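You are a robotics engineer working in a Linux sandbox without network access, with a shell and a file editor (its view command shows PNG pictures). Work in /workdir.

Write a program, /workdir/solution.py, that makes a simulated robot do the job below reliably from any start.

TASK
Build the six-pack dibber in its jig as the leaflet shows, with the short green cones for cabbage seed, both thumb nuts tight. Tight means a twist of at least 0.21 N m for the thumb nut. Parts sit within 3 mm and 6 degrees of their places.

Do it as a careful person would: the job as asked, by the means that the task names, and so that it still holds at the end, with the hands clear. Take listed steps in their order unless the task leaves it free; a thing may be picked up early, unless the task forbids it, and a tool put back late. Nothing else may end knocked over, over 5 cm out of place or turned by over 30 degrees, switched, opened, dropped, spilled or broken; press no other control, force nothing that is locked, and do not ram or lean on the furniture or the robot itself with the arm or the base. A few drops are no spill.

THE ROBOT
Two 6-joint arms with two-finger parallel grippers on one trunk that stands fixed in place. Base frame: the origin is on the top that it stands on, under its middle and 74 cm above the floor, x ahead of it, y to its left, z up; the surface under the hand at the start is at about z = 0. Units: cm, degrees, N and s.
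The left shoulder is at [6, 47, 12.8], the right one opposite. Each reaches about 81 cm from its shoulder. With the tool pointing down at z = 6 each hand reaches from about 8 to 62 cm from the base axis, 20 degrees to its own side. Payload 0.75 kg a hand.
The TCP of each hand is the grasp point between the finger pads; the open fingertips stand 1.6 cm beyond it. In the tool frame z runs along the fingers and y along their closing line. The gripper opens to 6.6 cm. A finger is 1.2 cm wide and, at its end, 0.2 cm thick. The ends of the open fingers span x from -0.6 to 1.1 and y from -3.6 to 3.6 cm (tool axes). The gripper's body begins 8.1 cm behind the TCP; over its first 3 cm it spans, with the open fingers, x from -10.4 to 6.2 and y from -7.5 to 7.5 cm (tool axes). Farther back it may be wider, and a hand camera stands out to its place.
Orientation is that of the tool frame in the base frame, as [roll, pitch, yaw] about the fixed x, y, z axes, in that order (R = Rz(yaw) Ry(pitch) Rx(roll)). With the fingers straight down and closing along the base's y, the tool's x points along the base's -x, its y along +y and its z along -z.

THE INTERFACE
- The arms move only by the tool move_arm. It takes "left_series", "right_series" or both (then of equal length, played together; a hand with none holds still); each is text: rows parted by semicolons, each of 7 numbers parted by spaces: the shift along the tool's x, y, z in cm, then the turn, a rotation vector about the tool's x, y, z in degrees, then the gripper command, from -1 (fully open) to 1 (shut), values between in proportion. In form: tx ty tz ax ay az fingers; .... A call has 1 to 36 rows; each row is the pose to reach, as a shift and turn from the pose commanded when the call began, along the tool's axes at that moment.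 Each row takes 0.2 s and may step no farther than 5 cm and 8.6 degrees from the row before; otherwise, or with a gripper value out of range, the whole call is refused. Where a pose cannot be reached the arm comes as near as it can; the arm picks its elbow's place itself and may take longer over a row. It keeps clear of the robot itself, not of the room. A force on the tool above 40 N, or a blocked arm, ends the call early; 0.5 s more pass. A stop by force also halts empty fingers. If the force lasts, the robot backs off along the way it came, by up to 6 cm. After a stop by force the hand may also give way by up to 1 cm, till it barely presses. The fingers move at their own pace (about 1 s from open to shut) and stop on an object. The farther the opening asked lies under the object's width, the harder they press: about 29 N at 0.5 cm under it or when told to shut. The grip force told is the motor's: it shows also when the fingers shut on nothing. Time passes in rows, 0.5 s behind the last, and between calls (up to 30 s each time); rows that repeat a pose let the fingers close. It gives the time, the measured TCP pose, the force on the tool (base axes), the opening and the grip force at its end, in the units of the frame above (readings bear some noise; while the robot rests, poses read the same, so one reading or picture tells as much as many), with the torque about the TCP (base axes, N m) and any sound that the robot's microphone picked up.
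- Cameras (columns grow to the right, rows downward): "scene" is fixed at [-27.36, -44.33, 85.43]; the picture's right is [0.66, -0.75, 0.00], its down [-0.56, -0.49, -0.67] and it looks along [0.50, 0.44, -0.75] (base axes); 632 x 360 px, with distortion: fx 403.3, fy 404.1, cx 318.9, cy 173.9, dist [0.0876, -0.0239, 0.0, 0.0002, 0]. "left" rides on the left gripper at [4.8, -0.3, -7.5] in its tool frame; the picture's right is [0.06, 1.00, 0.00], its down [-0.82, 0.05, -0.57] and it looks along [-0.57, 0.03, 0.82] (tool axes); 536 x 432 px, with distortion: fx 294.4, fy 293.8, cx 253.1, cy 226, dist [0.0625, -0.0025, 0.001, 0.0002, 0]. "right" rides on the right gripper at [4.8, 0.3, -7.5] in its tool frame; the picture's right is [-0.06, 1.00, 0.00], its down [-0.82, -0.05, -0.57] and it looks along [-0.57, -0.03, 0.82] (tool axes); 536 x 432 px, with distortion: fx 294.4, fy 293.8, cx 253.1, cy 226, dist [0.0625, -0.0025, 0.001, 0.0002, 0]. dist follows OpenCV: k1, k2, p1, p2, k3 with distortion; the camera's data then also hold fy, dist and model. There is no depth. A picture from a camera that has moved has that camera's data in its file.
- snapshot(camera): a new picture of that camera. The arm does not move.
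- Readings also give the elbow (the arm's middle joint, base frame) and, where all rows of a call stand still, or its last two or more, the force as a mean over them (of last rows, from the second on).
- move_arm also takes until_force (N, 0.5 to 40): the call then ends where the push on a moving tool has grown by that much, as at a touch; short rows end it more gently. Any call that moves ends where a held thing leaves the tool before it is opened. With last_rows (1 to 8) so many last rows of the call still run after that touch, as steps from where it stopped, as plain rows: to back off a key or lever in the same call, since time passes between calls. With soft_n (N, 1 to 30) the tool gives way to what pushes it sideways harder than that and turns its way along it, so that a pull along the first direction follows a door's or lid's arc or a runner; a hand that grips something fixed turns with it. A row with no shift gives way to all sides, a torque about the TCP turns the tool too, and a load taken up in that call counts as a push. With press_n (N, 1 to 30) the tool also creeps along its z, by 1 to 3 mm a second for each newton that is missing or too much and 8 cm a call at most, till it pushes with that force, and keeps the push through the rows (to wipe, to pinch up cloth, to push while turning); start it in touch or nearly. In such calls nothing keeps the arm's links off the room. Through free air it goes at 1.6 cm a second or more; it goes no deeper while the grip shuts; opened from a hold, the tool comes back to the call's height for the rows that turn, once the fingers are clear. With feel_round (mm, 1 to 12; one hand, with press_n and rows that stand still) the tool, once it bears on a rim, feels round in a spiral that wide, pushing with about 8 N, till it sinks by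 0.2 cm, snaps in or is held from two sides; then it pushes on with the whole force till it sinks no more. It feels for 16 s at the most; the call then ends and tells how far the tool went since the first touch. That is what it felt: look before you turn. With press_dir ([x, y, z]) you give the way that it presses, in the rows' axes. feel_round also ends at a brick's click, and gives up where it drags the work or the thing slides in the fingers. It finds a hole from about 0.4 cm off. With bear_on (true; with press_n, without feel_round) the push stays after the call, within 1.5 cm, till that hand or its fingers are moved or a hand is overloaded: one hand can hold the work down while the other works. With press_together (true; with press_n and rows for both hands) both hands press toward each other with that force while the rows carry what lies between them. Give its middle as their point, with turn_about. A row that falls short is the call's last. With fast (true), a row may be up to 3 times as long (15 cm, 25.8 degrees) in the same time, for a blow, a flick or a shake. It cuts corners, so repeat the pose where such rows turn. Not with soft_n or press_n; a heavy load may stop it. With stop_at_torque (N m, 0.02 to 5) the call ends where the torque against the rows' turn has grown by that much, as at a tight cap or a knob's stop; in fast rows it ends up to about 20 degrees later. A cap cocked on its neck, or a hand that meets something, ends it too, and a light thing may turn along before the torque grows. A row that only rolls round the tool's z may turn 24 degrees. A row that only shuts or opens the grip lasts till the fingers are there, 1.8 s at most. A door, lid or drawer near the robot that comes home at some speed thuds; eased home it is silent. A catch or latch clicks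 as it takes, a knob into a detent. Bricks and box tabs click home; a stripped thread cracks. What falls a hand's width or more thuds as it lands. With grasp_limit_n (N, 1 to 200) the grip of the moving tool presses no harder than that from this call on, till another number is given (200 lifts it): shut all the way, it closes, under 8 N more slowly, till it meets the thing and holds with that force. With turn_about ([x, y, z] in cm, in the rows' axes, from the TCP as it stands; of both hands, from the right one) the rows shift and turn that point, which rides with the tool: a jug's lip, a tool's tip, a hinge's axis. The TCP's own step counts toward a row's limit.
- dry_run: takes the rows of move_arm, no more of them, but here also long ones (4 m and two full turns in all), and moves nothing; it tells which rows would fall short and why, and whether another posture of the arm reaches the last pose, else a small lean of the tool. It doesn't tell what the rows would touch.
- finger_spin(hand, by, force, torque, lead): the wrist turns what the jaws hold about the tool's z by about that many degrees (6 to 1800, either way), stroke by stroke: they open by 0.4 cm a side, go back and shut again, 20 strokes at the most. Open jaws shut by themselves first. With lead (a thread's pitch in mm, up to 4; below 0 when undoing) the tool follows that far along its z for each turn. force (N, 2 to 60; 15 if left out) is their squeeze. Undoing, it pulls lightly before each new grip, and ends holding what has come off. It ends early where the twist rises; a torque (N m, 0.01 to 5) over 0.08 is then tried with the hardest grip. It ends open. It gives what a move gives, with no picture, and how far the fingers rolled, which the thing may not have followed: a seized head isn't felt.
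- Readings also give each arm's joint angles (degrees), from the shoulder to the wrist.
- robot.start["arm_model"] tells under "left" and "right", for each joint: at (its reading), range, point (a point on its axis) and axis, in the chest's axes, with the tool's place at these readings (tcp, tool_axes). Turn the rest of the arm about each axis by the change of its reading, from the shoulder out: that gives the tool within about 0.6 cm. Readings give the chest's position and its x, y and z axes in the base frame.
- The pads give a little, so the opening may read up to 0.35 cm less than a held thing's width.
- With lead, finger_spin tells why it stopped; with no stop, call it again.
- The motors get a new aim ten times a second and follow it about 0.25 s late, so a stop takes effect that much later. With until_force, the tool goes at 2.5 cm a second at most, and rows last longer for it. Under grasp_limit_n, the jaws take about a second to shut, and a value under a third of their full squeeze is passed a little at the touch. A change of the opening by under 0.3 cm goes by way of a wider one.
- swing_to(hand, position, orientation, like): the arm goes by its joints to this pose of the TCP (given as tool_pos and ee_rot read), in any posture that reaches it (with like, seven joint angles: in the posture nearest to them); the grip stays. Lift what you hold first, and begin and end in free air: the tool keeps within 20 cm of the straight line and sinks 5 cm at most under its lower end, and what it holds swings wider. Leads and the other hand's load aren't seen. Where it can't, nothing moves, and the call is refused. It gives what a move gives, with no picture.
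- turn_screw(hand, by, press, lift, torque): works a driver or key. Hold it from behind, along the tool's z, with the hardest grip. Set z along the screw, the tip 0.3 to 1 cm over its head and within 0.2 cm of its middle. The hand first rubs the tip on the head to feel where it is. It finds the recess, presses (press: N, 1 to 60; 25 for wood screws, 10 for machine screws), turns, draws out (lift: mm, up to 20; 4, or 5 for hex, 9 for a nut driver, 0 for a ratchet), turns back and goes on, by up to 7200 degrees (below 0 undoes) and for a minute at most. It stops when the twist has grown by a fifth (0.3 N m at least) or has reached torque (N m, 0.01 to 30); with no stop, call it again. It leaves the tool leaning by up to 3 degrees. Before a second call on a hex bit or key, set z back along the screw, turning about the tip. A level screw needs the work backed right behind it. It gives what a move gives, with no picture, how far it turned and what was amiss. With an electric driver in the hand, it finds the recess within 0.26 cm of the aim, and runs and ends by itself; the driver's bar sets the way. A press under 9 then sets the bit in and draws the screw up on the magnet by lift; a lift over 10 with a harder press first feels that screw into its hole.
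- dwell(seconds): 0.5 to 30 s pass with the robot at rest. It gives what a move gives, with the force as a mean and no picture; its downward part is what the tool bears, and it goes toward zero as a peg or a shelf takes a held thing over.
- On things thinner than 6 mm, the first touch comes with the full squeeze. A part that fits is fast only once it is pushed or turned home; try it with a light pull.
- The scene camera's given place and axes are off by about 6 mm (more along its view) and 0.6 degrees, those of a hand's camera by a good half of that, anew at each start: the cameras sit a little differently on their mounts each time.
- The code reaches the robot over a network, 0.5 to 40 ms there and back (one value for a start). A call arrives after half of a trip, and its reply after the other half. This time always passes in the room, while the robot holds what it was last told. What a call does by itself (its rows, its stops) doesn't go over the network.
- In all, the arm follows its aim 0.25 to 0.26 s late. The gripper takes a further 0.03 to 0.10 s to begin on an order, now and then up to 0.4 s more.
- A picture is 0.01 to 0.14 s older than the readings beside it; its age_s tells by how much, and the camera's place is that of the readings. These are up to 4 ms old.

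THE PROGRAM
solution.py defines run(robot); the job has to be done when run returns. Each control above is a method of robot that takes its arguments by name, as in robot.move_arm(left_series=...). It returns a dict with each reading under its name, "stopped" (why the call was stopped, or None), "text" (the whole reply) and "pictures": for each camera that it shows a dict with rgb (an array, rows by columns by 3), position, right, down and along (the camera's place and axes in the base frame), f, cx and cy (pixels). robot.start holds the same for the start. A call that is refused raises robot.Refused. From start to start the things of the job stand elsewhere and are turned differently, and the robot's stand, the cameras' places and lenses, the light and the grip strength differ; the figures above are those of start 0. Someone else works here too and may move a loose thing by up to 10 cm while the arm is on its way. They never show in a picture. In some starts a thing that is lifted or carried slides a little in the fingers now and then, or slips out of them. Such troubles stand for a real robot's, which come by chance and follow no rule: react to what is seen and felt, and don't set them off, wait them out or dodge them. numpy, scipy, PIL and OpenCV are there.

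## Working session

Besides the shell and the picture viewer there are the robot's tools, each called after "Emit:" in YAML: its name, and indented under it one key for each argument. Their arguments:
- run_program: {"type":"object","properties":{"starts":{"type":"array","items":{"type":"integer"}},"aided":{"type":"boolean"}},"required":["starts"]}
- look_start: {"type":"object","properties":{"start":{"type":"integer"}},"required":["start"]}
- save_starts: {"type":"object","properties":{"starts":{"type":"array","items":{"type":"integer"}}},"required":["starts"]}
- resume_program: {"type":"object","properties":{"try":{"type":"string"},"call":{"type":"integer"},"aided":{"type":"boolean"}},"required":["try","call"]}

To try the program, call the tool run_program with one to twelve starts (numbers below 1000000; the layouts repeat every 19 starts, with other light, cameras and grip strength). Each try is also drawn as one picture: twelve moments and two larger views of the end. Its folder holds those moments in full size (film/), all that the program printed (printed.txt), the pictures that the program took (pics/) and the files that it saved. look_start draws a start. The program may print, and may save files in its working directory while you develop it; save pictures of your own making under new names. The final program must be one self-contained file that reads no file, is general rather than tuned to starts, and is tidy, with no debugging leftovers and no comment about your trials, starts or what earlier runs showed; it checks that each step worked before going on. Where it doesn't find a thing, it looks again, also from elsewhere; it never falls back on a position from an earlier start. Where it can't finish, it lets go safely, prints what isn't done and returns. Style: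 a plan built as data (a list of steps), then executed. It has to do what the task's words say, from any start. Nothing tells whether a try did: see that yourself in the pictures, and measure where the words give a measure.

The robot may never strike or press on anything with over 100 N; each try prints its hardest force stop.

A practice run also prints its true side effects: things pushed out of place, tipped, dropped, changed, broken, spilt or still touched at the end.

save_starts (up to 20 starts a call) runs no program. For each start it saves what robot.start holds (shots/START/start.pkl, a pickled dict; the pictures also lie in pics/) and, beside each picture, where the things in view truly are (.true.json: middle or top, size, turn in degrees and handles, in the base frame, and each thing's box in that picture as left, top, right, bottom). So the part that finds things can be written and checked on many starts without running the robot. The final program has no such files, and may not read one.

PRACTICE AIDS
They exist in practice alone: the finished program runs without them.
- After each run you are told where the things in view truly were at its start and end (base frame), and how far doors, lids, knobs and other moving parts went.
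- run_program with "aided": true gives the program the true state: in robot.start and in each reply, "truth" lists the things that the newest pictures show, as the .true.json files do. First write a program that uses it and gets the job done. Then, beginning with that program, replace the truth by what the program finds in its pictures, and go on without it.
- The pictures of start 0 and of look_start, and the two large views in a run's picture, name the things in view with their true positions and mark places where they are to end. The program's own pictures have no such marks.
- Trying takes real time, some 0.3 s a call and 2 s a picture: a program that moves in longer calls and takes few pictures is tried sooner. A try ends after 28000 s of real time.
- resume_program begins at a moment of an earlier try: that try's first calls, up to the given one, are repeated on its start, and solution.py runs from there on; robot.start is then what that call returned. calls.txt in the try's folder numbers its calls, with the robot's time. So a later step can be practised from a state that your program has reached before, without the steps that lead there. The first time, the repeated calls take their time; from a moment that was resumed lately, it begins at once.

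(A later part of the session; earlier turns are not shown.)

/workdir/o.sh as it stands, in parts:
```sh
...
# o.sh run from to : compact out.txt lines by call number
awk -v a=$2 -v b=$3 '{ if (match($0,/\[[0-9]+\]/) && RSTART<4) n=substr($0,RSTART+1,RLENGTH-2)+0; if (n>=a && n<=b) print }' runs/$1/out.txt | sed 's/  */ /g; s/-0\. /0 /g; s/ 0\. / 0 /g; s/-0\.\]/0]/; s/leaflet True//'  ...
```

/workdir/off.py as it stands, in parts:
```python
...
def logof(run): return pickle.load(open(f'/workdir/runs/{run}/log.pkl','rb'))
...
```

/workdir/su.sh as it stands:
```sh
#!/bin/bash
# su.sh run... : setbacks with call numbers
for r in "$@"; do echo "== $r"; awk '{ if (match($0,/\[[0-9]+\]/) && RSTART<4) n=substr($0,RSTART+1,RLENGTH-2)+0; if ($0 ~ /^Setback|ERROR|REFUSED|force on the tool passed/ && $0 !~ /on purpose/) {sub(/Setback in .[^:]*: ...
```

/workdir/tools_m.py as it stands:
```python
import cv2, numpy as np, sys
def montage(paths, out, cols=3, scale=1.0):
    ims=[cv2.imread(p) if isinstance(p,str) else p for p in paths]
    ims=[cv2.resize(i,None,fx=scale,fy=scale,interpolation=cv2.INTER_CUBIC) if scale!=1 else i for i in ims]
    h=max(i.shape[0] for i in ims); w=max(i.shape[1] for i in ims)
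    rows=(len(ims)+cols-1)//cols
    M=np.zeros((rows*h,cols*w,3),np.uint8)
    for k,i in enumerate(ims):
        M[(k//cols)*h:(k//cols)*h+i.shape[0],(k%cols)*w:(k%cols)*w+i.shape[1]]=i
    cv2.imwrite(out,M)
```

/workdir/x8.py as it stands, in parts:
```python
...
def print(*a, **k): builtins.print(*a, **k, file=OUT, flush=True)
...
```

Emit:
run_program:
  starts: [85,86,87,88,89,90,91,92,93,94,95,98]
  aided: true

```text
start 85: the program ran to its end; ended at 2303 s after 1013 calls; force stops 0; side effects: none; picture: runs/032_start85/film.png
truly, at the start (base frame, cm): short cone middle [35.1, 10.3, 2.0], turned -137.0 degrees; short cone middle [51.4, 17.6, 2.0], turned 3.0 degrees; short cone middle [26.0, 12.7, 2.0], turned -60.0 degrees; short cone middle [27.5, 24.1, 2.0], turned 115.0 degrees; short cone middle [36.1, 35.1, 2.0], turned -107.0 degrees; keeper plate middle [21.5, -15.9, 0.6], turned 128.0 degrees; dibber handle middle [29.1, -40.8, 1.0], turned -163.0 degrees; spacer middle [40.5, -31.5, 2.0], turned -65.0 degrees; spacer middle [48.5, -0.9, 2.0], turned -37.0 degrees; thumb nut middle [50.3, -20.2, 0.9], turned -148.0 degrees; thumb nut middle [43.1, -23.0, 0.9], turned 115.0 degrees; dibber plate middle [40.0, -5.0, 9.7], turned -90.0 degrees; long cone middle [35.6, 26.8, 4.1], turned -88.0 degrees; cone block middle [38.1, 24.5, 3.1], turned -88.0 degrees; leaflet middle [64.6, -11.9, 13.3], turned -92.0 degrees
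truly, at the end (base frame, cm): short cone middle [38.9, -4.4, 3.1], turned 54.0 degrees; short cone middle [42.8, -5.6, 3.1], turned 175.0 degrees; short cone middle [37.8, -8.1, 4.5], turned 89.0 degrees; short cone middle [41.6, -9.3, 4.4], turned 52.0 degrees; short cone middle [36.6, -11.6, 6.3], turned -3.0 degrees; short cone middle [40.5, -12.9, 6.3], turned -125.0 degrees; keeper plate middle [21.5, -15.9, 0.6], turned 128.0 degrees; dibber handle middle [29.1, -40.8, 1.0], turned -163.0 degrees; spacer middle [40.5, -31.5, 2.0], turned -65.0 degrees; spacer middle [48.5, -0.9, 2.0], turned -37.0 degrees; thumb nut middle [38.8, -12.0, 17.0], turned -155.0 degrees; thumb nut middle [40.1, 2.2, 5.4], turned -115.0 degrees; dibber plate middle [40.3, -7.2, 9.1], turned -108.0 degrees; leaflet middle [65.0, -11.8, 13.3], turned -91.0 degrees; long cone middle [40.3, 31.5, 4.1], turned -88.0 degrees; long cone middle [35.6, 26.8, 4.1], turned -88.0 degrees
GAVE UP start the two thumb nuts calls 1013 cpu 359 ['dropped on purpose', 'dropped on purpose', 'dropped on purpose', 'the short cone is not where it was', 'the short cone does not go down into its place', 'a short cone had to be tipped over or pushed out i']

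start 86: the program ran to its end; ended at 1232 s after 500 calls; force stops 0; side effects: none; picture: runs/032_start86/film.png
truly, at the start (base frame, cm): short cone middle [22.0, 27.8, 2.0], turned 18.0 degrees; short cone middle [27.8, 33.2, 2.0], turned -44.0 degrees; short cone middle [35.2, 7.7, 2.0], turned -3.0 degrees; short cone middle [46.3, 15.1, 2.0], turned 35.0 degrees; short cone middle [18.9, 16.5, 2.0], turned 120.0 degrees; short cone middle [25.2, 17.6, 2.0], turned -100.0 degrees; keeper plate middle [23.0, -34.4, 0.6], turned 156.0 degrees; dibber handle middle [44.3, -29.1, 1.0], turned -99.0 degrees; spacer middle [46.4, -13.5, 2.0], turned -68.0 degrees; spacer middle [19.6, -12.7, 2.0], turned -41.0 degrees; thumb nut middle [12.9, -9.2, 0.9], turned -75.0 degrees; thumb nut middle [26.7, -48.3, 0.9], turned 166.0 degrees; long cone middle [35.3, 18.4, 4.1], turned -67.0 degrees; dibber plate middle [35.0, -10.0, 9.7], turned -90.0 degrees; cone block middle [38.4, 17.2, 3.1], turned -67.0 degrees; long cone middle [38.0, 24.5, 4.1], turned -67.0 degrees
truly, at the end (base frame, cm): short cone middle [36.9, -14.3, 4.7], turned -42.0 degrees; short cone middle [32.8, -14.1, 4.7], turned 103.0 degrees; short cone middle [32.8, -10.0, 4.7], turned -33.0 degrees; short cone middle [32.9, -6.0, 4.7], turned -165.0 degrees; short cone middle [37.0, -6.0, 4.7], turned -16.0 degrees; keeper plate middle [23.0, -34.4, 0.6], turned 156.0 degrees; dibber handle middle [44.3, -29.1, 1.0], turned -99.0 degrees; spacer middle [46.4, -13.5, 2.0], turned -68.0 degrees; spacer middle [19.6, -12.7, 2.0], turned -41.0 degrees; thumb nut middle [34.9, -17.5, 15.4], turned 164.0 degrees; thumb nut middle [34.9, -2.7, 15.5], turned -91.0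 degrees; dibber plate middle [34.9, -10.1, 9.7], turned -90.0 degrees; long cone middle [35.3, 18.4, 4.1], turned -67.0 degrees; cone block middle [38.4, 17.2, 3.1], turned -67.0 degrees; leaflet middle [63.1, -15.5, 13.3], turned -95.0 degrees; long cone middle [38.0, 24.5, 4.1], turned -67.0 degrees
DONE calls 500 cpu 451 ['dropped on purpose', 'dropped on purpose', 'dropped on purpose', 'the short cone is not where it was', 'no hand gets at the short cone', 'no hand gets at the short cone']

start 87: the program ran to its end; ended at 1335 s after 551 calls; force stops 0; side effects: none; picture: runs/032_start87/film.png
truly, at the start (base frame, cm): short cone middle [42.0, 26.3, 2.0], turned -43.0 degrees; short cone middle [46.2, -2.9, 2.0], turned 86.0 degrees; short cone middle [24.3, -24.3, 0.8], turned 46.0 degrees; short cone middle [43.1, 19.3, 2.0], turned -123.0 degrees; short cone middle [20.1, 19.4, 2.0], turned -98.0 degrees; short cone middle [23.6, 14.7, 2.0], turned 52.0 degrees; keeper plate middle [44.8, -35.0, 0.6], turned 90.0 degrees; dibber handle middle [30.8, -36.7, 1.0], turned -104.0 degrees; spacer middle [13.8, -17.7, 2.0], turned 129.0 degrees; spacer middle [42.6, -7.4, 2.0], turned 55.0 degrees; thumb nut middle [45.3, 8.9, 0.9], turned -17.0 degrees; thumb nut middle [5.6, -29.0, 0.9], turned -17.0 degrees; dibber plate middle [35.0, -10.0, 9.7], turned -90.0 degrees; long cone middle [30.6, 19.3, 4.1], turned -90.0 degrees; cone block middle [33.0, 17.0, 3.1], turned -90.0 degrees; long cone middle [35.4, 23.9, 4.1], turned -90.0 degrees
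truly, at the end (base frame, cm): short cone middle [37.1, -9.9, 4.7], turned 42.0 degrees; short cone middle [38.1, -6.5, 2.0], turned -163.0 degrees; short cone middle [33.0, -9.9, 4.7], turned 134.0 degrees; short cone middle [37.1, -14.0, 4.7], turned 74.0 degrees; short cone middle [37.1, -5.7, 4.7], turned -75.0 degrees; short cone middle [33.0, -14.1, 4.7], turned -45.0 degrees; keeper plate middle [44.8, -35.0, 0.6], turned 90.0 degrees; dibber handle middle [30.8, -36.7, 1.0], turned -104.0 degrees; spacer middle [13.8, -17.7, 2.0], turned 129.0 degrees; spacer middle [42.6, -7.4, 2.0], turned 55.0 degrees; thumb nut middle [35.1, -2.5, 15.4], turned -150.0 degrees; thumb nut middle [35.1, -17.3, 15.4], turned -28.0 degrees; dibber plate middle [35.1, -9.9, 9.7], turned -90.0 degrees; cone block middle [33.2, 17.5, 3.1], turned -88.0 degrees; long cone middle [30.7, 19.7, 4.1], turned -88.0 degrees; long cone middle [35.3, 24.4, 4.1], turned -88.0 degrees
DONE calls 551 cpu 269 ['dropped on purpose', 'dropped on purpose', 'dropped on purpose', 'the short cone is not where it was', 'the short cone is not where it was', 'dropped on purpose']

start 88: the program ran to its end; ended at 2344 s after 1009 calls; force stops 0; side effects: sd nut on the floor; picture: runs/032_start88/film.png
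truly, at the start (base frame, cm): short cone middle [31.5, 34.1, 2.0], turned 157.0 degrees; short cone middle [50.2, 21.3, 2.0], turned 94.0 degrees; short cone middle [28.2, 12.3, 2.0], turned -121.0 degrees; short cone middle [32.1, -4.3, 2.0], turned -145.0 degrees; short cone middle [30.5, 20.9, 2.0], turned 115.0 degrees; short cone middle [46.7, 11.6, 2.0], turned 51.0 degrees; keeper plate middle [31.8, -29.5, 0.6], turned 82.0 degrees; dibber handle middle [39.9, -35.4, 1.0], turned -91.0 degrees; spacer middle [53.1, -6.9, 2.0], turned 47.0 degrees; spacer middle [14.0, -24.0, 2.0], turned -15.0 degrees; thumb nut middle [49.0, 18.8, 0.9], turned 57.0 degrees; thumb nut middle [24.3, -11.3, 0.9], turned -176.0 degrees; dibber plate middle [40.0, -5.0, 9.7], turned -90.0 degrees; long cone middle [34.9, 25.2, 4.1], turned -92.0 degrees; cone block middle [37.2, 22.8, 3.1], turned -92.0 degrees; long cone middle [39.8, 29.6, 4.1], turned -92.0 degrees
truly, at the end (base frame, cm): short cone middle [38.0, -4.9, 4.7], turned 104.0 degrees; short cone middle [53.6, -14.8, 2.0], turned -140.0 degrees; short cone middle [38.1, -0.9, 4.7], turned 173.0 degrees; short cone middle [38.0, -9.1, 4.7], turned -104.0 degrees; short cone middle [42.2, -5.0, 4.7], turned 108.0 degrees; short cone middle [42.1, -0.9, 4.7], turned 105.0 degrees; keeper plate middle [31.8, -29.5, 0.6], turned 82.0 degrees; dibber handle middle [39.9, -35.4, 1.0], turned -91.0 degrees; spacer middle [53.1, -6.9, 2.0], turned 47.0 degrees; spacer middle [14.0, -24.0, 2.0], turned -15.0 degrees; thumb nut middle [36.0, -11.3, 6.6], turned -49.0 degrees; long cone middle [39.8, 29.6, 4.1], turned -92.0 degrees; dibber plate middle [40.1, -5.0, 9.7], turned -90.0 degrees; long cone middle [34.9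, 25.2, 4.1], turned -92.0 degrees; cone block middle [37.2, 22.8, 3.1], turned -92.0 degrees; leaflet middle [66.7, -7.5, 13.3], turned -88.0 degrees
GAVE UP start the two thumb nuts calls 1009 cpu 322 ['the short cone is not where it was', 'dropped on purpose', 'dropped on purpose', 'dropped on purpose', 'there is no room for the hand at the short cone', 'the short cone is not where it was']

start 89: the program ran to its end; ended at 2124 s after 930 calls; force stops 0; side effects: none; picture: runs/032_start89/film.png
truly, at the start (base frame, cm): short cone middle [51.9, 25.3, 2.0], turned -175.0 degrees; short cone middle [38.2, 44.0, 2.0], turned 127.0 degrees; short cone middle [49.7, 14.4, 2.0], turned -82.0 degrees; short cone middle [31.5, 0.5, 2.0], turned 144.0 degrees; short cone middle [28.1, 27.6, 2.0], turned -155.0 degrees; short cone middle [26.5, 39.8, 2.0], turned -57.0 degrees; keeper plate middle [29.9, -25.9, 0.6], turned -85.0 degrees; dibber handle middle [55.7, -31.0, 1.0], turned -173.0 degrees; spacer middle [17.9, -23.3, 2.0], turned 74.0 degrees; spacer middle [50.1, -3.6, 2.0], turned 169.0 degrees; thumb nut middle [14.9, -1.8, 0.9], turned -125.0 degrees; thumb nut middle [50.1, 10.1, 0.9], turned -17.0 degrees; dibber plate middle [40.0, 5.0, 9.7], turned -90.0 degrees; long cone middle [35.6, 34.3, 4.1], turned -90.0 degrees; cone block middle [38.0, 32.0, 3.1], turned -90.0 degrees; long cone middle [40.4, 38.9, 4.1], turned -90.0 degrees
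truly, at the end (base frame, cm): short cone middle [38.0, 9.0, 4.7], turned -55.0 degrees; short cone middle [42.1, 0.8, 4.7], turned 109.0 degrees; short cone middle [38.0, 0.9, 4.7], turned -106.0 degrees; short cone middle [42.1, 5.0, 4.7], turned 175.0 degrees; short cone middle [38.0, 5.0, 4.7], turned -136.0 degrees; short cone middle [35.6, 29.7, 5.2], turned -41.0 degrees; keeper plate middle [29.9, -25.9, 0.6], turned -85.0 degrees; dibber handle middle [55.7, -31.0, 1.0], turned -173.0 degrees; spacer middle [17.9, -23.3, 2.0], turned 74.0 degrees; spacer middle [50.1, -3.6, 2.0], turned 169.0 degrees; thumb nut middle [40.0, 12.4, 15.4], turned -153.0 degrees; thumb nut middle [37.8, 6.9, 7.0], turned 72.0 degrees; long cone middle [40.4, 38.9, 4.1], turned -90.0 degrees; long cone middle [35.6, 34.3, 4.1], turned -90.0 degrees; cone block middle [38.0, 32.0, 3.1], turned -90.0 degrees; dibber plate middle [40.0, 5.0, 9.7], turned -90.0 degrees
GAVE UP start the two thumb nuts calls 930 cpu 545 ['dropped on purpose', 'dropped on purpose', 'dropped on purpose', 'no hand gets at the short cone', 'no hand gets at the short cone', 'no hand gets at the short cone']

start 90: the program ran to its end; ended at 1706 s after 680 calls; force stops 0; side effects: none; picture: runs/032_start90/film.png
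truly, at the start (base frame, cm): short cone middle [10.6, 21.8, 2.0], turned 104.0 degrees; short cone middle [30.4, 11.5, 2.0], turned 103.0 degrees; short cone middle [31.2, 28.5, 2.0], turned -97.0 degrees; short cone middle [14.2, 14.3, 2.0], turned 163.0 degrees; short cone middle [17.1, 34.1, 2.0], turned 16.0 degrees; short cone middle [16.8, 5.6, 2.0], turned -59.0 degrees; keeper plate middle [12.2, -31.3, 0.6], turned 51.0 degrees; dibber handle middle [28.4, -30.9, 1.0], turned 79.0 degrees; spacer middle [34.4, -23.3, 2.0], turned -24.0 degrees; spacer middle [45.9, -28.0, 2.0], turned 172.0 degrees; thumb nut middle [5.4, -11.2, 0.9], turned -85.0 degrees; thumb nut middle [36.2, -15.8, 0.9], turned 64.0 degrees; dibber plate middle [25.0, -5.0, 9.7], turned -90.0 degrees; leaflet middle [52.8, 0.8, 13.3], turned -89.0 degrees; cone block middle [23.0, 22.0, 3.1], turned -90.0 degrees; long cone middle [20.6, 24.3, 4.1], turned -90.0 degrees
truly, at the end (base frame, cm): short cone middle [27.0, -5.0, 4.7], turned 75.0 degrees; short cone middle [27.1, -9.1, 4.7], turned 100.0 degrees; short cone middle [23.0, -9.1, 4.7], turned 134.0 degrees; short cone middle [22.9, -5.0, 4.7], turned 73.0 degrees; short cone middle [27.1, -0.9, 4.7], turned 165.0 degrees; short cone middle [23.1, -0.9, 4.7], turned 15.0 degrees; keeper plate middle [12.2, -31.3, 0.6], turned 51.0 degrees; dibber handle middle [28.4, -30.9, 1.0], turned 79.0 degrees; spacer middle [34.4, -23.3, 2.0], turned -24.0 degrees; spacer middle [45.9, -28.0, 2.0], turned 172.0 degrees; thumb nut middle [25.1, 2.4, 15.4], turned 60.0 degrees; thumb nut middle [24.9, -12.4, 15.4], turned 100.0 degrees; dibber plate middle [25.0, -5.0, 9.7], turned -91.0 degrees; long cone middle [25.4, 28.9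, 4.1], turned -90.0 degrees; leaflet middle [52.8, 0.8, 13.3], turned -89.0 degrees; long cone middle [20.6, 24.3, 4.1], turned -90.0 degrees
DONE calls 680 cpu 407 ['dropped on purpose', 'the short cone is not where it was', 'dropped on purpose', 'dropped on purpose', 'the short cone does not go down into its place', 'the short cone is not where it was']

start 91: the program ran to its end; ended at 1447 s after 585 calls; force stops 0; side effects: none; picture: runs/032_start91/film.png
truly, at the start (base frame, cm): short cone middle [20.2, 40.1, 2.0], turned -115.0 degrees; short cone middle [39.1, 12.9, 2.0], turned 36.0 degrees; short cone middle [40.0, 35.7, 2.0], turned 146.0 degrees; short cone middle [18.6, 3.5, 2.0], turned -107.0 degrees; short cone middle [41.1, 6.8, 2.0], turned -128.0 degrees; short cone middle [38.6, 20.0, 2.0], turned 125.0 degrees; keeper plate middle [47.2, -29.5, 0.6], turned 122.0 degrees; dibber handle middle [28.2, -20.8, 1.0], turned 9.0 degrees; spacer middle [22.5, 5.2, 2.0], turned -161.0 degrees; spacer middle [20.7, 15.1, 2.0], turned 146.0 degrees; thumb nut middle [38.7, 27.1, 0.9], turned 132.0 degrees; thumb nut middle [15.7, -31.4, 0.9], turned 44.0 degrees; long cone middle [25.6, 34.3, 4.1], turned -90.0 degrees; cone block middle [28.0, 32.0, 3.1], turned -90.0 degrees; long cone middle [30.4, 38.9, 4.1], turned -90.0 degrees; dibber plate middle [30.0, 5.0, 9.7], turned -90.0 degrees
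truly, at the end (base frame, cm): short cone middle [27.9, 5.0, 4.7], turned 165.0 degrees; short cone middle [27.8, 1.0, 4.7], turned -75.0 degrees; short cone middle [32.0, 9.1, 4.7], turned 76.0 degrees; short cone middle [32.0, 0.9, 4.7], turned 165.0 degrees; short cone middle [27.8, 9.0, 4.7], turned -14.0 degrees; short cone middle [32.0, 4.9, 4.7], turned 15.0 degrees; keeper plate middle [47.2, -29.5, 0.6], turned 122.0 degrees; dibber handle middle [28.8, -23.4, 1.0], turned 11.0 degrees; spacer middle [22.5, 5.2, 2.0], turned -161.0 degrees; spacer middle [20.7, 15.1, 2.0], turned 146.0 degrees; thumb nut middle [29.9, 12.4, 15.4], turned 134.0 degrees; thumb nut middle [29.9, -2.4, 15.4], turned -164.0 degrees; dibber plate middle [29.9, 5.0, 9.7], turned -90.0 degrees; cone block middle [28.0, 32.0, 3.1], turned -90.0 degrees; long cone middle [25.6, 34.3, 4.1], turned -90.0 degrees; leaflet middle [58.0, 13.6, 13.3], turned -100.0 degrees
DONE calls 585 cpu 356 ['dropped on purpose', 'dropped on purpose', 'dropped on purpose', 'a short cone had to be tipped over or pushed out i', 'dropped on purpose', 'dropped on purpose']

start 92: the program ran to its end; ended at 1154 s after 508 calls; force stops 0; side effects: none; picture: runs/032_start92/film.png
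truly, at the start (base frame, cm): short cone middle [24.9, 26.0, 2.0], turned 4.0 degrees; short cone middle [31.7, -3.1, 2.0], turned -154.0 degrees; short cone middle [47.8, 3.5, 2.0], turned -7.0 degrees; short cone middle [32.9, 2.4, 2.0], turned -159.0 degrees; short cone middle [51.0, 11.9, 2.0], turned -176.0 degrees; keeper plate middle [23.8, -24.0, 0.6], turned 42.0 degrees; dibber handle middle [38.0, -31.3, 1.0], turned 105.0 degrees; spacer middle [41.2, -15.9, 2.0], turned -138.0 degrees; spacer middle [52.8, 3.7, 2.0], turned 94.0 degrees; thumb nut middle [51.2, -13.0, 0.9], turned -76.0 degrees; dibber plate middle [40.0, 5.0, 9.7], turned -90.0 degrees; long cone middle [35.6, 34.3, 4.1], turned -90.0 degrees; cone block middle [38.0, 32.0, 3.1], turned -90.0 degrees; long cone middle [40.4, 38.9, 4.1], turned -90.0 degrees; leaflet middle [68.4, 12.2, 13.3], turned -84.0 degrees
truly, at the end (base frame, cm): short cone middle [37.8, 0.8, 4.7], turned 107.0 degrees; short cone middle [37.9, 5.0, 4.7], turned -165.0 degrees; short cone middle [41.9, 0.8, 4.7], turned -130.0 degrees; short cone middle [42.0, 5.0, 4.7], turned 166.0 degrees; short cone middle [44.0, 30.3, 0.8], turned -112.0 degrees; short cone middle [37.9, 9.1, 4.7], turned -15.0 degrees; keeper plate middle [23.8, -24.0, 0.6], turned 42.0 degrees; dibber handle middle [38.0, -31.3, 1.0], turned 105.0 degrees; spacer middle [41.2, -15.9, 2.0], turned -138.0 degrees; spacer middle [52.8, 3.7, 2.0], turned 94.0 degrees; thumb nut middle [39.9, -2.5, 15.5], turned -47.0 degrees; thumb nut middle [39.9, 12.3, 15.4], turned -45.0 degrees; dibber plate middle [39.9, 4.9, 9.7], turned -90.0 degrees; cone block middle [38.0, 32.0, 3.1], turned -90.0 degrees; long cone middle [35.6, 34.3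, 4.1], turned -90.0 degrees; long cone middle [40.4, 38.9, 4.1], turned -90.0 degrees
DONE calls 508 cpu 469 ['dropped on purpose', 'dropped on purpose', 'dropped on purpose', 'no hand gets at the short cone', 'no hand gets at the short cone', 'no hand gets at the short cone']

start 93: the program ran to its end; ended at 1278 s after 540 calls; force stops 0; side effects: none; picture: runs/032_start93/film.png
truly, at the start (base frame, cm): short cone middle [30.3, 34.2, 2.0], turned -91.0 degrees; short cone middle [30.6, -3.5, 2.0], turned -127.0 degrees; short cone middle [51.6, 19.2, 2.0], turned 35.0 degrees; short cone middle [32.0, 4.6, 2.0], turned 31.0 degrees; short cone middle [22.4, 29.9, 2.0], turned -36.0 degrees; short cone middle [46.2, 25.4, 2.0], turned -132.0 degrees; keeper plate middle [16.8, -27.3, 0.6], turned -37.0 degrees; dibber handle middle [19.5, -2.5, 1.0], turned 45.0 degrees; spacer middle [54.3, -21.0, 2.0], turned -119.0 degrees; spacer middle [30.2, -25.6, 2.0], turned -137.0 degrees; thumb nut middle [29.8, -17.7, 0.9], turned 169.0 degrees; thumb nut middle [50.4, 10.6, 0.9], turned -112.0 degrees; dibber plate middle [40.0, 5.0, 9.7], turned -90.0 degrees; long cone middle [35.6, 34.3, 4.1], turned -90.0 degrees; cone block middle [38.0, 32.0, 3.1], turned -90.0 degrees; long cone middle [40.4, 38.9, 4.1], turned -90.0 degrees
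truly, at the end (base frame, cm): short cone middle [37.9, 5.0, 4.7], turned -165.0 degrees; short cone middle [42.1, 5.0, 4.7], turned -101.0 degrees; short cone middle [42.1, 0.8, 4.7], turned -135.0 degrees; short cone middle [42.1, 9.0, 4.7], turned -45.0 degrees; short cone middle [37.9, 0.8, 4.7], turned 76.0 degrees; short cone middle [37.9, 9.1, 4.7], turned 156.0 degrees; keeper plate middle [16.8, -27.3, 0.6], turned -37.0 degrees; dibber handle middle [19.5, -2.6, 1.0], turned 45.0 degrees; spacer middle [54.3, -21.0, 2.0], turned -119.0 degrees; spacer middle [30.2, -25.6, 2.0], turned -137.0 degrees; thumb nut middle [40.1, -2.4, 15.5], turned -76.0 degrees; thumb nut middle [40.0, 12.4, 15.4], turned 160.0 degrees; dibber plate middle [40.0, 5.0, 9.7], turned -90.0 degrees; long cone middle [40.4, 38.9, 4.1], turned -90.0 degrees; leaflet middle [68.7, -0.9, 13.3], turned -88.0 degrees; cone block middle [38.1, 32.0, 3.1], turned -90.0 degrees
DONE calls 540 cpu 298 ['dropped on purpose', 'dropped on purpose', 'dropped on purpose', 'the short cone sits badly in the fingers', 'the short cone sits badly in the fingers', 'the short cone is not in its place']

start 94: the program ran to its end; ended at 1352 s after 561 calls; force stops 0; side effects: none; picture: runs/032_start94/film.png
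truly, at the start (base frame, cm): short cone middle [29.8, 28.0, 2.0], turned 144.0 degrees; short cone middle [51.0, 30.4, 2.0], turned -160.0 degrees; short cone middle [38.6, 18.1, 2.0], turned -75.0 degrees; short cone middle [45.9, 29.6, 2.0], turned 112.0 degrees; short cone middle [38.4, 46.6, 2.0], turned 173.0 degrees; short cone middle [27.3, 34.8, 2.0], turned -155.0 degrees; keeper plate middle [31.6, -31.9, 0.6], turned 118.0 degrees; dibber handle middle [46.1, -32.3, 1.0], turned 112.0 degrees; spacer middle [27.4, 3.0, 2.0], turned -29.0 degrees; spacer middle [16.5, -4.3, 2.0], turned -27.0 degrees; thumb nut middle [26.1, 9.0, 0.9], turned -34.0 degrees; thumb nut middle [30.5, -12.5, 0.9], turned 1.0 degrees; long cone middle [33.9, 33.4, 4.1], turned -88.0 degrees; cone block middle [36.4, 31.2, 3.1], turned -88.0 degrees; long cone middle [38.6, 38.2, 4.1], turned -88.0 degrees; dibber plate middle [40.0, 5.0, 9.7], turned -90.0 degrees
truly, at the end (base frame, cm): short cone middle [42.0, 1.0, 4.7], turned 55.0 degrees; short cone middle [42.1, 5.0, 4.7], turned 136.0 degrees; short cone middle [38.1, 9.1, 4.7], turned -105.0 degrees; short cone middle [38.0, 1.0, 4.7], turned 178.0 degrees; short cone middle [42.1, 9.2, 4.7], turned 76.0 degrees; short cone middle [38.0, 5.0, 4.7], turned -164.0 degrees; keeper plate middle [31.6, -31.9, 0.6], turned 118.0 degrees; dibber handle middle [46.1, -32.3, 1.0], turned 112.0 degrees; spacer middle [29.2, 0.5, 0.9], turned 35.0 degrees; spacer middle [16.5, -4.3, 2.0], turned -27.0 degrees; thumb nut middle [40.1, 12.4, 15.4], turned 147.0 degrees; thumb nut middle [40.0, -2.4, 15.5], turned -150.0 degrees; dibber plate middle [40.1, 5.0, 9.7], turned -90.0 degrees; cone block middle [36.4, 31.2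, 3.1], turned -88.0 degrees; long cone middle [33.9, 33.4, 4.1], turned -88.0 degrees; leaflet middle [67.0, 11.7, 13.3], turned -91.0 degrees
DONE calls 561 cpu 352 ['dropped on purpose', 'dropped on purpose', 'dropped on purpose', 'the short cone is not in the grip', 'a short cone had to be tipped over or pushed out i', 'a short cone had to be tipped over or pushed out i']

start 95: the program ran to its end; ended at 1053 s after 416 calls; force stops 0; side effects: none; picture: runs/032_start95/film.png
truly, at the start (base frame, cm): short cone middle [36.1, 30.1, 2.0], turned -71.0 degrees; short cone middle [40.2, 24.2, 2.0], turned -161.0 degrees; short cone middle [33.1, 21.9, 2.0], turned 97.0 degrees; short cone middle [17.5, 12.7, 2.0], turned 64.0 degrees; short cone middle [12.2, 14.4, 2.0], turned -66.0 degrees; short cone middle [29.9, -19.8, 2.0], turned 128.0 degrees; keeper plate middle [9.5, -20.3, 0.6], turned -106.0 degrees; dibber handle middle [21.2, -30.5, 1.0], turned -89.0 degrees; spacer middle [42.8, -13.6, 2.0], turned -144.0 degrees; spacer middle [39.2, -8.7, 2.0], turned -163.0 degrees; thumb nut middle [20.9, 5.8, 0.9], turned -173.0 degrees; thumb nut middle [13.1, -34.9, 0.9], turned 139.0 degrees; dibber plate middle [30.0, -5.0, 9.7], turned -90.0 degrees; long cone middle [23.8, 27.3, 4.1], turned -84.0 degrees; cone block middle [26.5, 25.3, 3.1], turned -84.0 degrees; leaflet middle [56.7, -6.5, 13.3], turned -92.0 degrees
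truly, at the end (base frame, cm): short cone middle [32.1, -1.0, 4.7], turned -17.0 degrees; short cone middle [28.0, -5.1, 4.7], turned 133.0 degrees; short cone middle [28.1, -1.0, 4.7], turned -79.0 degrees; short cone middle [32.2, -5.0, 4.7], turned 104.0 degrees; short cone middle [16.7, -10.4, 0.8], turned -25.0 degrees; short cone middle [28.0, -9.1, 4.7], turned 47.0 degrees; keeper plate middle [9.5, -20.3, 0.6], turned -106.0 degrees; dibber handle middle [21.2, -30.5, 1.0], turned -89.0 degrees; spacer middle [42.8, -13.6, 2.0], turned -144.0 degrees; spacer middle [39.2, -8.7, 2.0], turned -163.0 degrees; thumb nut middle [30.1, 2.4, 15.4], turned -111.0 degrees; thumb nut middle [30.1, -12.4, 15.5], turned 24.0 degrees; dibber plate middle [30.1, -5.0, 9.7], turned -90.0 degrees; cone block middle [26.5, 25.3, 3.1], turned -84.0 degrees; long cone middle [23.8, 27.3, 4.1], turned -84.0 degrees; leaflet middle [56.7, -6.5, 13.3], turned -92.0 degrees
DONE calls 416 cpu 241 ['dropped on purpose', 'dropped on purpose', 'dropped on purpose', 'dropped on purpose', 'dropped on purpose', 'dropped on purpose']

start 98: the program ran to its end; ended at 1311 s after 499 calls; force stops 0; side effects: sd nut is still touched; picture: runs/032_start98/film.png
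truly, at the start (base frame, cm): short cone middle [3.1, 21.7, 2.0], turned 161.0 degrees; short cone middle [25.0, 16.0, 2.0], turned 54.0 degrees; short cone middle [-1.2, 16.2, 2.0], turned -166.0 degrees; short cone middle [6.0, 33.3, 2.0], turned 170.0 degrees; short cone middle [25.4, -5.6, 2.0], turned -109.0 degrees; short cone middle [4.3, 8.4, 2.0], turned -77.0 degrees; keeper plate middle [36.5, -37.0, 0.6], turned -40.0 degrees; dibber handle middle [13.1, -32.5, 1.0], turned -59.0 degrees; spacer middle [-7.2, -8.5, 2.0], turned 48.0 degrees; spacer middle [1.5, -13.3, 2.0], turned 124.0 degrees; thumb nut middle [24.9, -19.6, 0.9], turned -31.0 degrees; thumb nut middle [25.3, 3.8, 0.9], turned -170.0 degrees; leaflet middle [39.6, -0.9, 13.3], turned -92.0 degrees; dibber plate middle [15.0, -5.0, 9.7], turned -90.0 degrees; long cone middle [15.4, 28.9, 4.1], turned -90.0 degrees; cone block middle [13.0, 22.0, 3.1], turned -90.0 degrees
truly, at the end (base frame, cm): short cone middle [4.8, 1.1, 0.8], turned 50.0 degrees; short cone middle [12.9, -5.1, 4.7], turned -75.0 degrees; short cone middle [29.0, -9.0, 0.8], turned 20.0 degrees; short cone middle [12.8, -1.0, 4.7], turned -3.0 degrees; short cone middle [17.1, -5.0, 4.7], turned 161.0 degrees; short cone middle [12.9, -9.2, 4.7], turned -106.0 degrees; keeper plate middle [36.5, -37.0, 0.6], turned -40.0 degrees; dibber handle middle [13.1, -32.5, 1.0], turned -59.0 degrees; spacer middle [-7.2, -8.5, 2.0], turned 48.0 degrees; spacer middle [1.5, -13.3, 2.0], turned 124.0 degrees; thumb nut middle [3.0, 5.2, 1.8], turned 46.0 degrees; thumb nut middle [29.7, -2.3, 1.8], turned -116.0 degrees; leaflet middle [39.9, -1.0, 13.3], turned -92.0 degrees; long cone middle [15.4, 28.9, 4.1],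 turned -90.0 degrees; dibber plate middle [15.0, -5.1, 9.7], turned -90.0 degrees; long cone middle [10.6, 24.3, 4.1], turned -90.0 degrees
GAVE UP start the two thumb nuts calls 499 cpu 582 ['dropped on purpose', 'dropped on purpose', 'dropped on purpose', 'the short cone is not where it was', 'no hand gets at the short cone', 'no hand gets at the short cone']
```

```bash
cd /workdir; for s in 85 86 87 88 89 92 95 98; do ./su.sh 032_start$s | cut -c1-700; grep -h "^SEARCHED" runs/032_start$s/out.txt | sed 's/SEARCHED //; s/short cone/cone/g; s/thumb nut/nut/g; s/ missing \[\]//' | uniq | cut -c1-170 | head -9; done
```

```text
== 032_start85
193 the cone is not where it was; 252 the cone does not go down into its place; 385 a cone had to be tipped over or pushed out into the open; 589 the thumb nut is not in its place; 677 a thumb nut had to be tipped over or pushed out into the ope; 807 the thumb nut is not in its place; 841 a thumb nut is not to be seen x6
cone truth [([38.1, -4.2, 6.5], 76), ([25.9, 12.6, 4.3], 1), ([36.9, -2.1, 25.1], 1)] found [([37.9, -4.7, 6.5], 77)]
cone truth [([35.5, 6.2, 12.7], 3), ([30.4, 8.3, 0.8], 76), ([31.2, 9.8, 0.8], 76)] found [([37.9, -4.7, 6.5], 77), ([30.5, 7.9, 0.7], 77), ([47.0, 14.7, 0.8], 76)]
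cone truth [([44.3, 12.4, 2.0], 180), ([47.0, 15.2, 0.8], 76), ([38.1, -4.2, 6.5], 76)] found [([37.9, -4.7, 6.5], 77), ([30.5, 7.9, 0.7], 77), ([57.3, 16.1, 1.9], 177), 
cone truth [([49.8, 16.1, 0.8], 76), ([57.1, 16.5, 2.0], 180), ([44.3, 12.4, 2.0], 180)] found [([37.9, -4.7, 6.5], 77), ([57.3, 16.1, 1.9], 177), ([44.3, 12.0, 2.1], 177
cone truth [([28.0, 0.4, 0.8], 76), ([27.9, 0.2, 3.9], 78), ([38.2, -4.3, 6.5], 76)] found [([37.9, -4.7, 6.5], 77), ([57.3, 16.1, 1.9], 177), ([44.3, 12.0, 2.1], 177), (
cone truth [([16.2, 2.3, 1.8], 115), ([16.3, 2.2, 3.2], 115), ([16.4, 3.3, 0.8], 76)] found [([16.3, 3.0, 0.8], 75)]
nut truth [([43.2, -23.0, 4.0], 0), ([44.0, -20.4, 8.8], 0)] found [([50.1, -20.6, 0.8], 0), ([43.9, -20.9, 0.9], 0)]
nut truth [([42.7, -18.3, 2.4], 166)] found [([43.9, -20.9, 0.9], 0)] missing ['nut']
nut truth [([44.0, -20.7, 3.8], 0), ([42.6, -18.3, 2.1], 180), ([42.5, -18.4, 2.1], 180)] found [([53.5, -16.5, 1.6], 89), ([42.4, -18.9, 1.6], 16)]
== 032_start86
284 the cone is not where it was; 306 no hand gets at the cone x10
cone truth [([39.2, 6.1, 0.8], 76), ([42.1, 5.5, 19.3], 15), ([18.8, 16.4, 4.3], 1)] found [([40.5, 6.7, 1.0], 37)]
cone truth [([35.5, -7.0, 18.7], 22), ([39.2, 6.1, 0.8], 76), ([37.9, -25.2, 1.8], 29)] found [([38.2, -30.3, 2.1], 179), ([39.3, 6.1, 0.8], 80)]
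cone truth [([39.2, 6.1, 0.8], 76), ([34.0, 13.8, 19.0], 1), ([23.9, 6.0, 0.8], 76)] found [([38.2, -30.3, 2.1], 179), ([39.3, 6.1, 0.8], 80), ([24.1, 6.0, 0.8], 76)]
cone truth [([14.3, 13.2, 0.8], 76), ([14.5, 13.6, 2.5], 76), ([14.5, 13.5, 3.7], 76)] found [([39.3, 6.1, 0.8], 80), ([14.6, 13.1, 0.8], 75)]
nut truth [([36.6, -30.9, 13.1], 1), ([26.7, -48.3, 4.0], 0)] found [([13.2, -9.2, 0.9], 0), ([36.8, -30.9, 0.9], 0)]
nut truth [([24.3, -10.9, 12.2], 0), ([13.0, -9.3, 3.7], 1)] found [([36.8, -30.9, 0.9], 0), ([24.5, -10.9, 0.9], 0)]
nut truth [([37.7, -24.8, 12.8], 1), ([34.9, -30.0, 1.5], 55), ([36.5, -31.0, 3.7], 0)] found [([24.5, -10.9, 0.9], 0), ([34.4, -30.6, 1.6], 89)]
== 032_start87
217 the cone is not where it was x2; 486 a thumb nut had to be tipped over or pushed out into the ope
cone truth [([37.4, -8.2, 6.5], 76), ([36.5, -10.8, 12.8], 0), ([46.0, -3.0, 4.2], 1)] found [([24.3, -24.4, 0.7], 75), ([37.4, -8.5, 6.4], 76)]
cone truth [([32.7, -5.1, 6.4], 80), ([32.6, -5.3, 6.6], 82), ([37.4, -8.2, 6.5], 76)] found [([24.3, -24.4, 0.7], 75), ([37.4, -8.5, 6.4], 76), ([32.8, -5.2, 6.4], 80)]
cone truth [([37.4, -8.2, 6.5], 76), ([32.7, -5.1, 6.4], 80), ([19.7, -15.1, 1.2], 78)] found [([24.3, -24.4, 0.7], 75), ([37.4, -8.5, 6.4], 76), ([32.8, -5.2, 6.4], 80)]
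cone truth [([23.9, 22.0, 0.8], 76), ([32.8, -5.0, 6.4], 80), ([33.0, -9.9, 6.7], 2)] found [([37.4, -8.5, 6.4], 76), ([32.8, -5.2, 6.4], 80), ([24.0, 21.8, 0.8], 76)]
cone truth [([37.4, -9.0, 6.5], 76), ([38.2, -8.7, 6.4], 76), ([37.3, -9.9, 6.5], 3)] found [([18.9, -15.4, 0.8], 76)]
nut truth [([9.1, -24.4, 7.0], 0), ([5.6, -28.9, 3.9], 0)] found [([45.4, 8.7, 0.9], 0), ([9.1, -24.5, 0.9], 0)]
nut truth [([33.5, -18.1, 18.1], 1), ([8.8, -19.8, 0.9], 180), ([9.1, -24.6, 3.8], 0)] found [([45.4, 8.7, 0.9], 0), ([8.8, -19.9, 0.9], 178)]
nut truth [([44.0, 6.7, 6.1], 1), ([45.2, 8.9, 3.5], 1), ([39.7, 7.3, 0.9], 180)] found [([8.8, -19.9, 0.9], 178), ([39.8, 7.1, 0.9], 179)]
nut truth [([44.0, 11.4, 0.9], 180), ([39.7, 7.3, 0.9], 180), ([35.5, -17.0, 15.7], 1)] found [([44.1, 11.2, 0.9], 179)]
== 032_start88
89 the cone is not where it was; 325 there is no room for the hand at the cone; 375 the cone is not where it was; 692 a thumb nut had to be tipped over or pushed out into the ope; 765 the thumb nut is not in its place; 800 a thumb nut is not to be seen x7
cone truth [([26.6, 1.7, 0.8], 76)] found [([26.3, 1.8, 0.8], 77)]
cone truth [([37.5, 0.1, 7.7], 0), ([26.6, 1.7, 0.8], 76)] found [([26.3, 1.8, 0.8], 77)] missing ['cone']
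cone truth [([21.5, 31.9, 0.8], 76), ([26.6, 1.7, 0.8], 76), ([37.5, 0.1, 7.7], 0)] found [([26.3, 1.8, 0.8], 77), ([20.9, 31.9, 0.9], 76), ([37.3, 0.3, 10.2], 177)]
cone truth [([39.6, -9.0, 6.5], 76), ([37.5, 0.1, 7.7], 0), ([37.4, -7.9, 16.2], 1)] found [([26.3, 1.8, 0.8], 77), ([20.9, 31.9, 0.9], 76), ([39.4, -8.7, 6.5], 75), ([30
cone truth [([40.9, -8.2, 6.4], 86), ([37.8, -5.1, 5.9], 0), ([37.8, -5.1, 7.3], 0)] found [([30.5, 23.2, 2.1], 62)]
cone truth [([39.3, 1.4, 6.5], 76), ([40.9, -8.2, 6.4], 86)] found [([39.0, 1.6, 6.4], 75)]
nut truth [([36.0, -11.3, 6.6], 0)] found [([48.6, 19.1, 0.9], 0)] missing ['nut']
nut truth [([39.6, 9.8, 1.1], 17), ([36.0, -11.3, 6.6], 0)] found [([39.3, 10.0, 1.1], 14)] missing ['nut']
nut truth [([35.5, 10.6, 0.9], 180), ([36.0, -11.3, 6.6], 0)] found [([35.1, 10.8, 0.9], 179)] missing ['nut']
== 032_start89
362 no hand gets at the cone x11; 650 a thumb nut is not to be seen x9
cone truth [([35.6, 29.7, 5.2], 0)] found [([35.3, 30.5, 7.9], 147)]
cone truth [([20.5, 10.0, 2.0], 180), ([35.6, 29.7, 5.2], 0)] found [([20.9, 10.3, 2.1], 178), ([35.7, 30.0, 7.8], 172)]
cone truth [([49.7, 14.4, 4.5], 1), ([49.5, 14.2, 8.8], 1), ([48.8, 16.5, 1.9], 114)] found [([20.9, 10.3, 2.1], 178), ([35.7, 30.0, 7.8], 172), ([49.5, 22.0, 2.1], 179)]
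nut truth [([31.5, -1.5, 2.1], 108), ([32.0, -1.4, 1.6], 90), ([34.6, -1.6, 19.4], 1)] found [([50.4, 10.5, 0.8], 0), ([32.4, -1.0, 1.7], 87)]
nut truth [([37.8, 7.0, 7.0], 0), ([32.0, -1.4, 1.6], 90)] found [([32.4, -1.0, 1.7], 87)] missing ['nut']
nut truth [([37.8, 7.0, 7.0], 0), ([23.7, 22.0, 0.9], 180)] found [([24.1, 22.3, 0.9], 177)] missing ['nut']
== 032_start92
253 no hand gets at the cone x11
cone truth [([44.3, 15.1, 6.3], 76), ([44.0, 30.3, 0.8], 76), ([39.9, 14.7, 23.3], 0)] found [([44.7, 29.1, 1.3], 17)]
cone truth [([29.3, 20.2, 8.9], 0), ([28.2, 19.0, 0.8], 76), ([24.9, 26.0, 5.0], 1)] found [([44.7, 29.1, 1.3], 17), ([28.4, 19.1, 0.7], 74)]
cone truth [([50.9, 11.9, 4.3], 1), ([50.8, 11.9, 7.2], 1), ([44.0, 30.3, 0.8], 76)] found [([28.4, 19.1, 0.7], 74), ([44.2, 30.4, 0.6], 77)]
nut truth [([29.6, 4.6, 12.8], 0), ([18.6, 0.8, 3.6], 0)] found [([51.2, -13.0, 0.8], 0), ([29.7, 4.7, 0.9], 0)]
nut truth [([29.5, 4.7, 3.5], 0), ([27.9, 13.9, 1.6], 67), ([37.9, 9.9, 22.0], 1)] found [([51.2, -13.0, 0.8], 0), ([26.8, 13.2, 0.9], 0)]
nut truth [([26.5, 10.1, 0.9], 180)] found [([51.2, -13.0, 0.8], 0), ([26.6, 10.1, 0.9], 179)]
== 032_start95
cone truth [([30.4, -6.9, 6.5], 77), ([32.3, -8.7, 6.4], 76), ([31.9, -3.5, 20.0], 0)] found [([32.7, -8.7, 6.4], 77)]
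cone truth [([34.2, 11.7, 0.8], 76), ([37.3, 12.1, 18.1], 1), ([36.1, 30.2, 4.9], 0)] found [([32.7, -8.7, 6.4], 77), ([34.7, 11.6, 0.8], 75)]
cone truth [([25.0, -2.5, 12.0], 1), ([32.3, -8.7, 6.4], 76), ([16.7, -10.4, 0.8], 76)] found [([32.7, -8.7, 6.4], 77), ([34.7, 11.6, 0.8], 75)]
nut truth [([20.9, 5.9, 3.8], 0), ([22.3, 0.0, 1.6], 90), ([24.3, 3.5, 15.0], 1)] found [([13.6, -35.1, 0.8], 0), ([22.7, -0.1, 1.6], 89)]
nut truth [([22.9, -22.8, 13.1], 10), ([13.2, -34.8, 4.0], 1), ([22.3, 0.0, 1.6], 90)] found [([22.7, -0.1, 1.6], 89), ([32.4, -25.5, 0.9], 0)]
nut truth [([33.0, -17.8, 2.1], 0), ([32.0, -25.5, 3.8], 0), ([33.0, -17.8, 15.0], 0)] found [([22.7, -0.1, 1.6], 89), ([33.6, -17.9, 2.0], 10)]
== 032_start98
224 the cone is not where it was; 316 no hand gets at the cone x10; 427 a thumb nut had to be tipped over or pushed out into the ope; 499 the thumb nut is not in its place; 499 no hand gets at the thumb nut x7
cone truth [([18.2, -2.9, 7.7], 0)] found [] missing ['cone']
cone truth [([18.2, -2.9, 7.7], 0), ([21.9, -2.5, 1.8], 115), ([22.0, -3.2, 2.0], 126)] found [([26.5, -10.8, 0.7], 75), ([21.8, -2.4, 1.7], 114), ([6.2, 3.8, 0.7], 75)]
cone truth [([21.9, -2.5, 1.8], 115), ([17.2, -3.9, 13.7], 0), ([25.5, -10.9, 0.8], 76)] found [([21.8, -2.4, 1.7], 114), ([6.2, 3.8, 0.7], 75), ([25.5, -10.9, 0.7], 75),
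cone truth [([-3.2, 31.4, 0.9], 80), ([-3.6, 31.3, 0.8], 76), ([4.3, 8.4, 5.0], 1)] found [([21.8, -2.4, 1.7], 114), ([6.2, 3.8, 0.7], 75), ([25.5, -10.9, 0.7], 75), ([29
nut truth [([24.8, -19.7, 3.8], 0), ([22.2, -15.2, 12.5], 0), ([27.3, -15.2, 0.9], 180)] found [([25.3, 3.9, 0.9], 0), ([27.3, -15.1, 0.9], 176)]
nut truth [([20.8, -2.1, 13.6], 1), ([25.3, 3.7, 3.2], 1), ([29.5, -0.9, 1.4], 49)] found [([27.3, -15.1, 0.9], 176), ([29.5, -0.8, 1.3], 45)]
nut truth [([27.3, -3.6, 8.6], 45), ([29.5, -0.9, 4.0], 49), ([29.7, -2.3, 1.8], 122)] found [([27.3, -15.1, 0.9], 176), ([29.7, -2.1, 1.8], 122)]
nut truth [([25.0, -11.5, 0.9], 180), ([27.3, -15.2, 0.9], 180), ([29.7, -2.3, 1.8], 122)] found [([29.7, -2.1, 1.8], 122), ([25.1, -11.4, 0.4], 0)]
nut truth [([3.0, 5.2, 1.8], 124), ([29.7, -2.3, 1.8], 122)] found [([29.7, -2.1, 1.8], 122)] missing ['cone', 'nut']
```

```bash
cd /workdir && cat > t77.py <<'E'
from off import *
import re
for p in sorted(glob.glob('runs/02[2-9]*')+glob.glob('runs/03*')):
    r=p[5:]
    try: txt=open(p+'/out.txt').read()
    except: continue
    ns=[int(m[1]) for m in re.finditer(r'\[(\d+)\].*(?:left the tool|has left the grip)',txt)]
    if not ns: continue
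    try: L=logof(r)
    except: continue
    T=[float(l.split()[1]) for l in open(p+'/calls.txt') if l.split()[0].isdigit()]
    off=len(T)-len(L)
    for n in ns:
        i=n-1-off
        if i<0 or i>=len(L): continue
        while L[i][0]!='move_arm': i-=1
        h='left' if 'left_series' in L[i][1] else 'right'
        j=i
        def fing(j): return float(L[j][1][h+'_series'].split()[-1]) if L[j][0]=='move_arm' and h+'_series' in L[j][1] else 1
        while j>0 and fing(j-1)>.99: j-=1
        while L[j][0]!='move_arm': j+=1
        print(r,n,'w',L[j][2][h+'_width'],'calls since grip',i-j,'dt %.1f'%(L[i][2]['t']-L[j][2]['t']),'from',np.round(L[j][2][h+'_tool_pos']),'at',np.round(L[i][2][h+'_tool_pos']),(L[i][2].get('stopped') or '')[:20])
E
python t77.py | awk '!s[$1 $NF $4 $(NF-4)]++' | head -40
```

```text
025_start28 336 w 2.29 calls since grip 2 dt 1.8 from [ 29. -41.   2.] at [ 29. -41.   5.] 
025_start29 239 w 5.52 calls since grip 4 dt 6.2 from [ 23. -34.   2.] at [ 35. -14.  26.] stopped in row 19 (r
025_start40 233 w 5.54 calls since grip 2 dt 2.3 from [ 22. -39.   2.] at [ 22. -39.   5.] stopped in row 6 (ri
028_start49 568 w 1.92 calls since grip 6 dt 15.1 from [15. 12.  3.] at [13. 10.  8.] stopped in row 1 (le
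028_start55 296 w 1.64 calls since grip 5 dt 6.5 from [29. 25.  2.] at [14.  5.  5.] stopped in row 5 (le
029_start58 190 w 1.61 calls since grip 4 dt 3.5 from [ 34. -18.   3.] at [ 34. -18.  17.] stopped in row 6 (ri
029_start59 886 w 3.08 calls since grip 41 dt 35.8 from [30. -3. 16.] at [29. -3. 16.] 
030_start72 317 w 3.01 calls since grip 7 dt 10.9 from [39. 27.  2.] at [27.  8. 16.] stopped in row 10 (l
```

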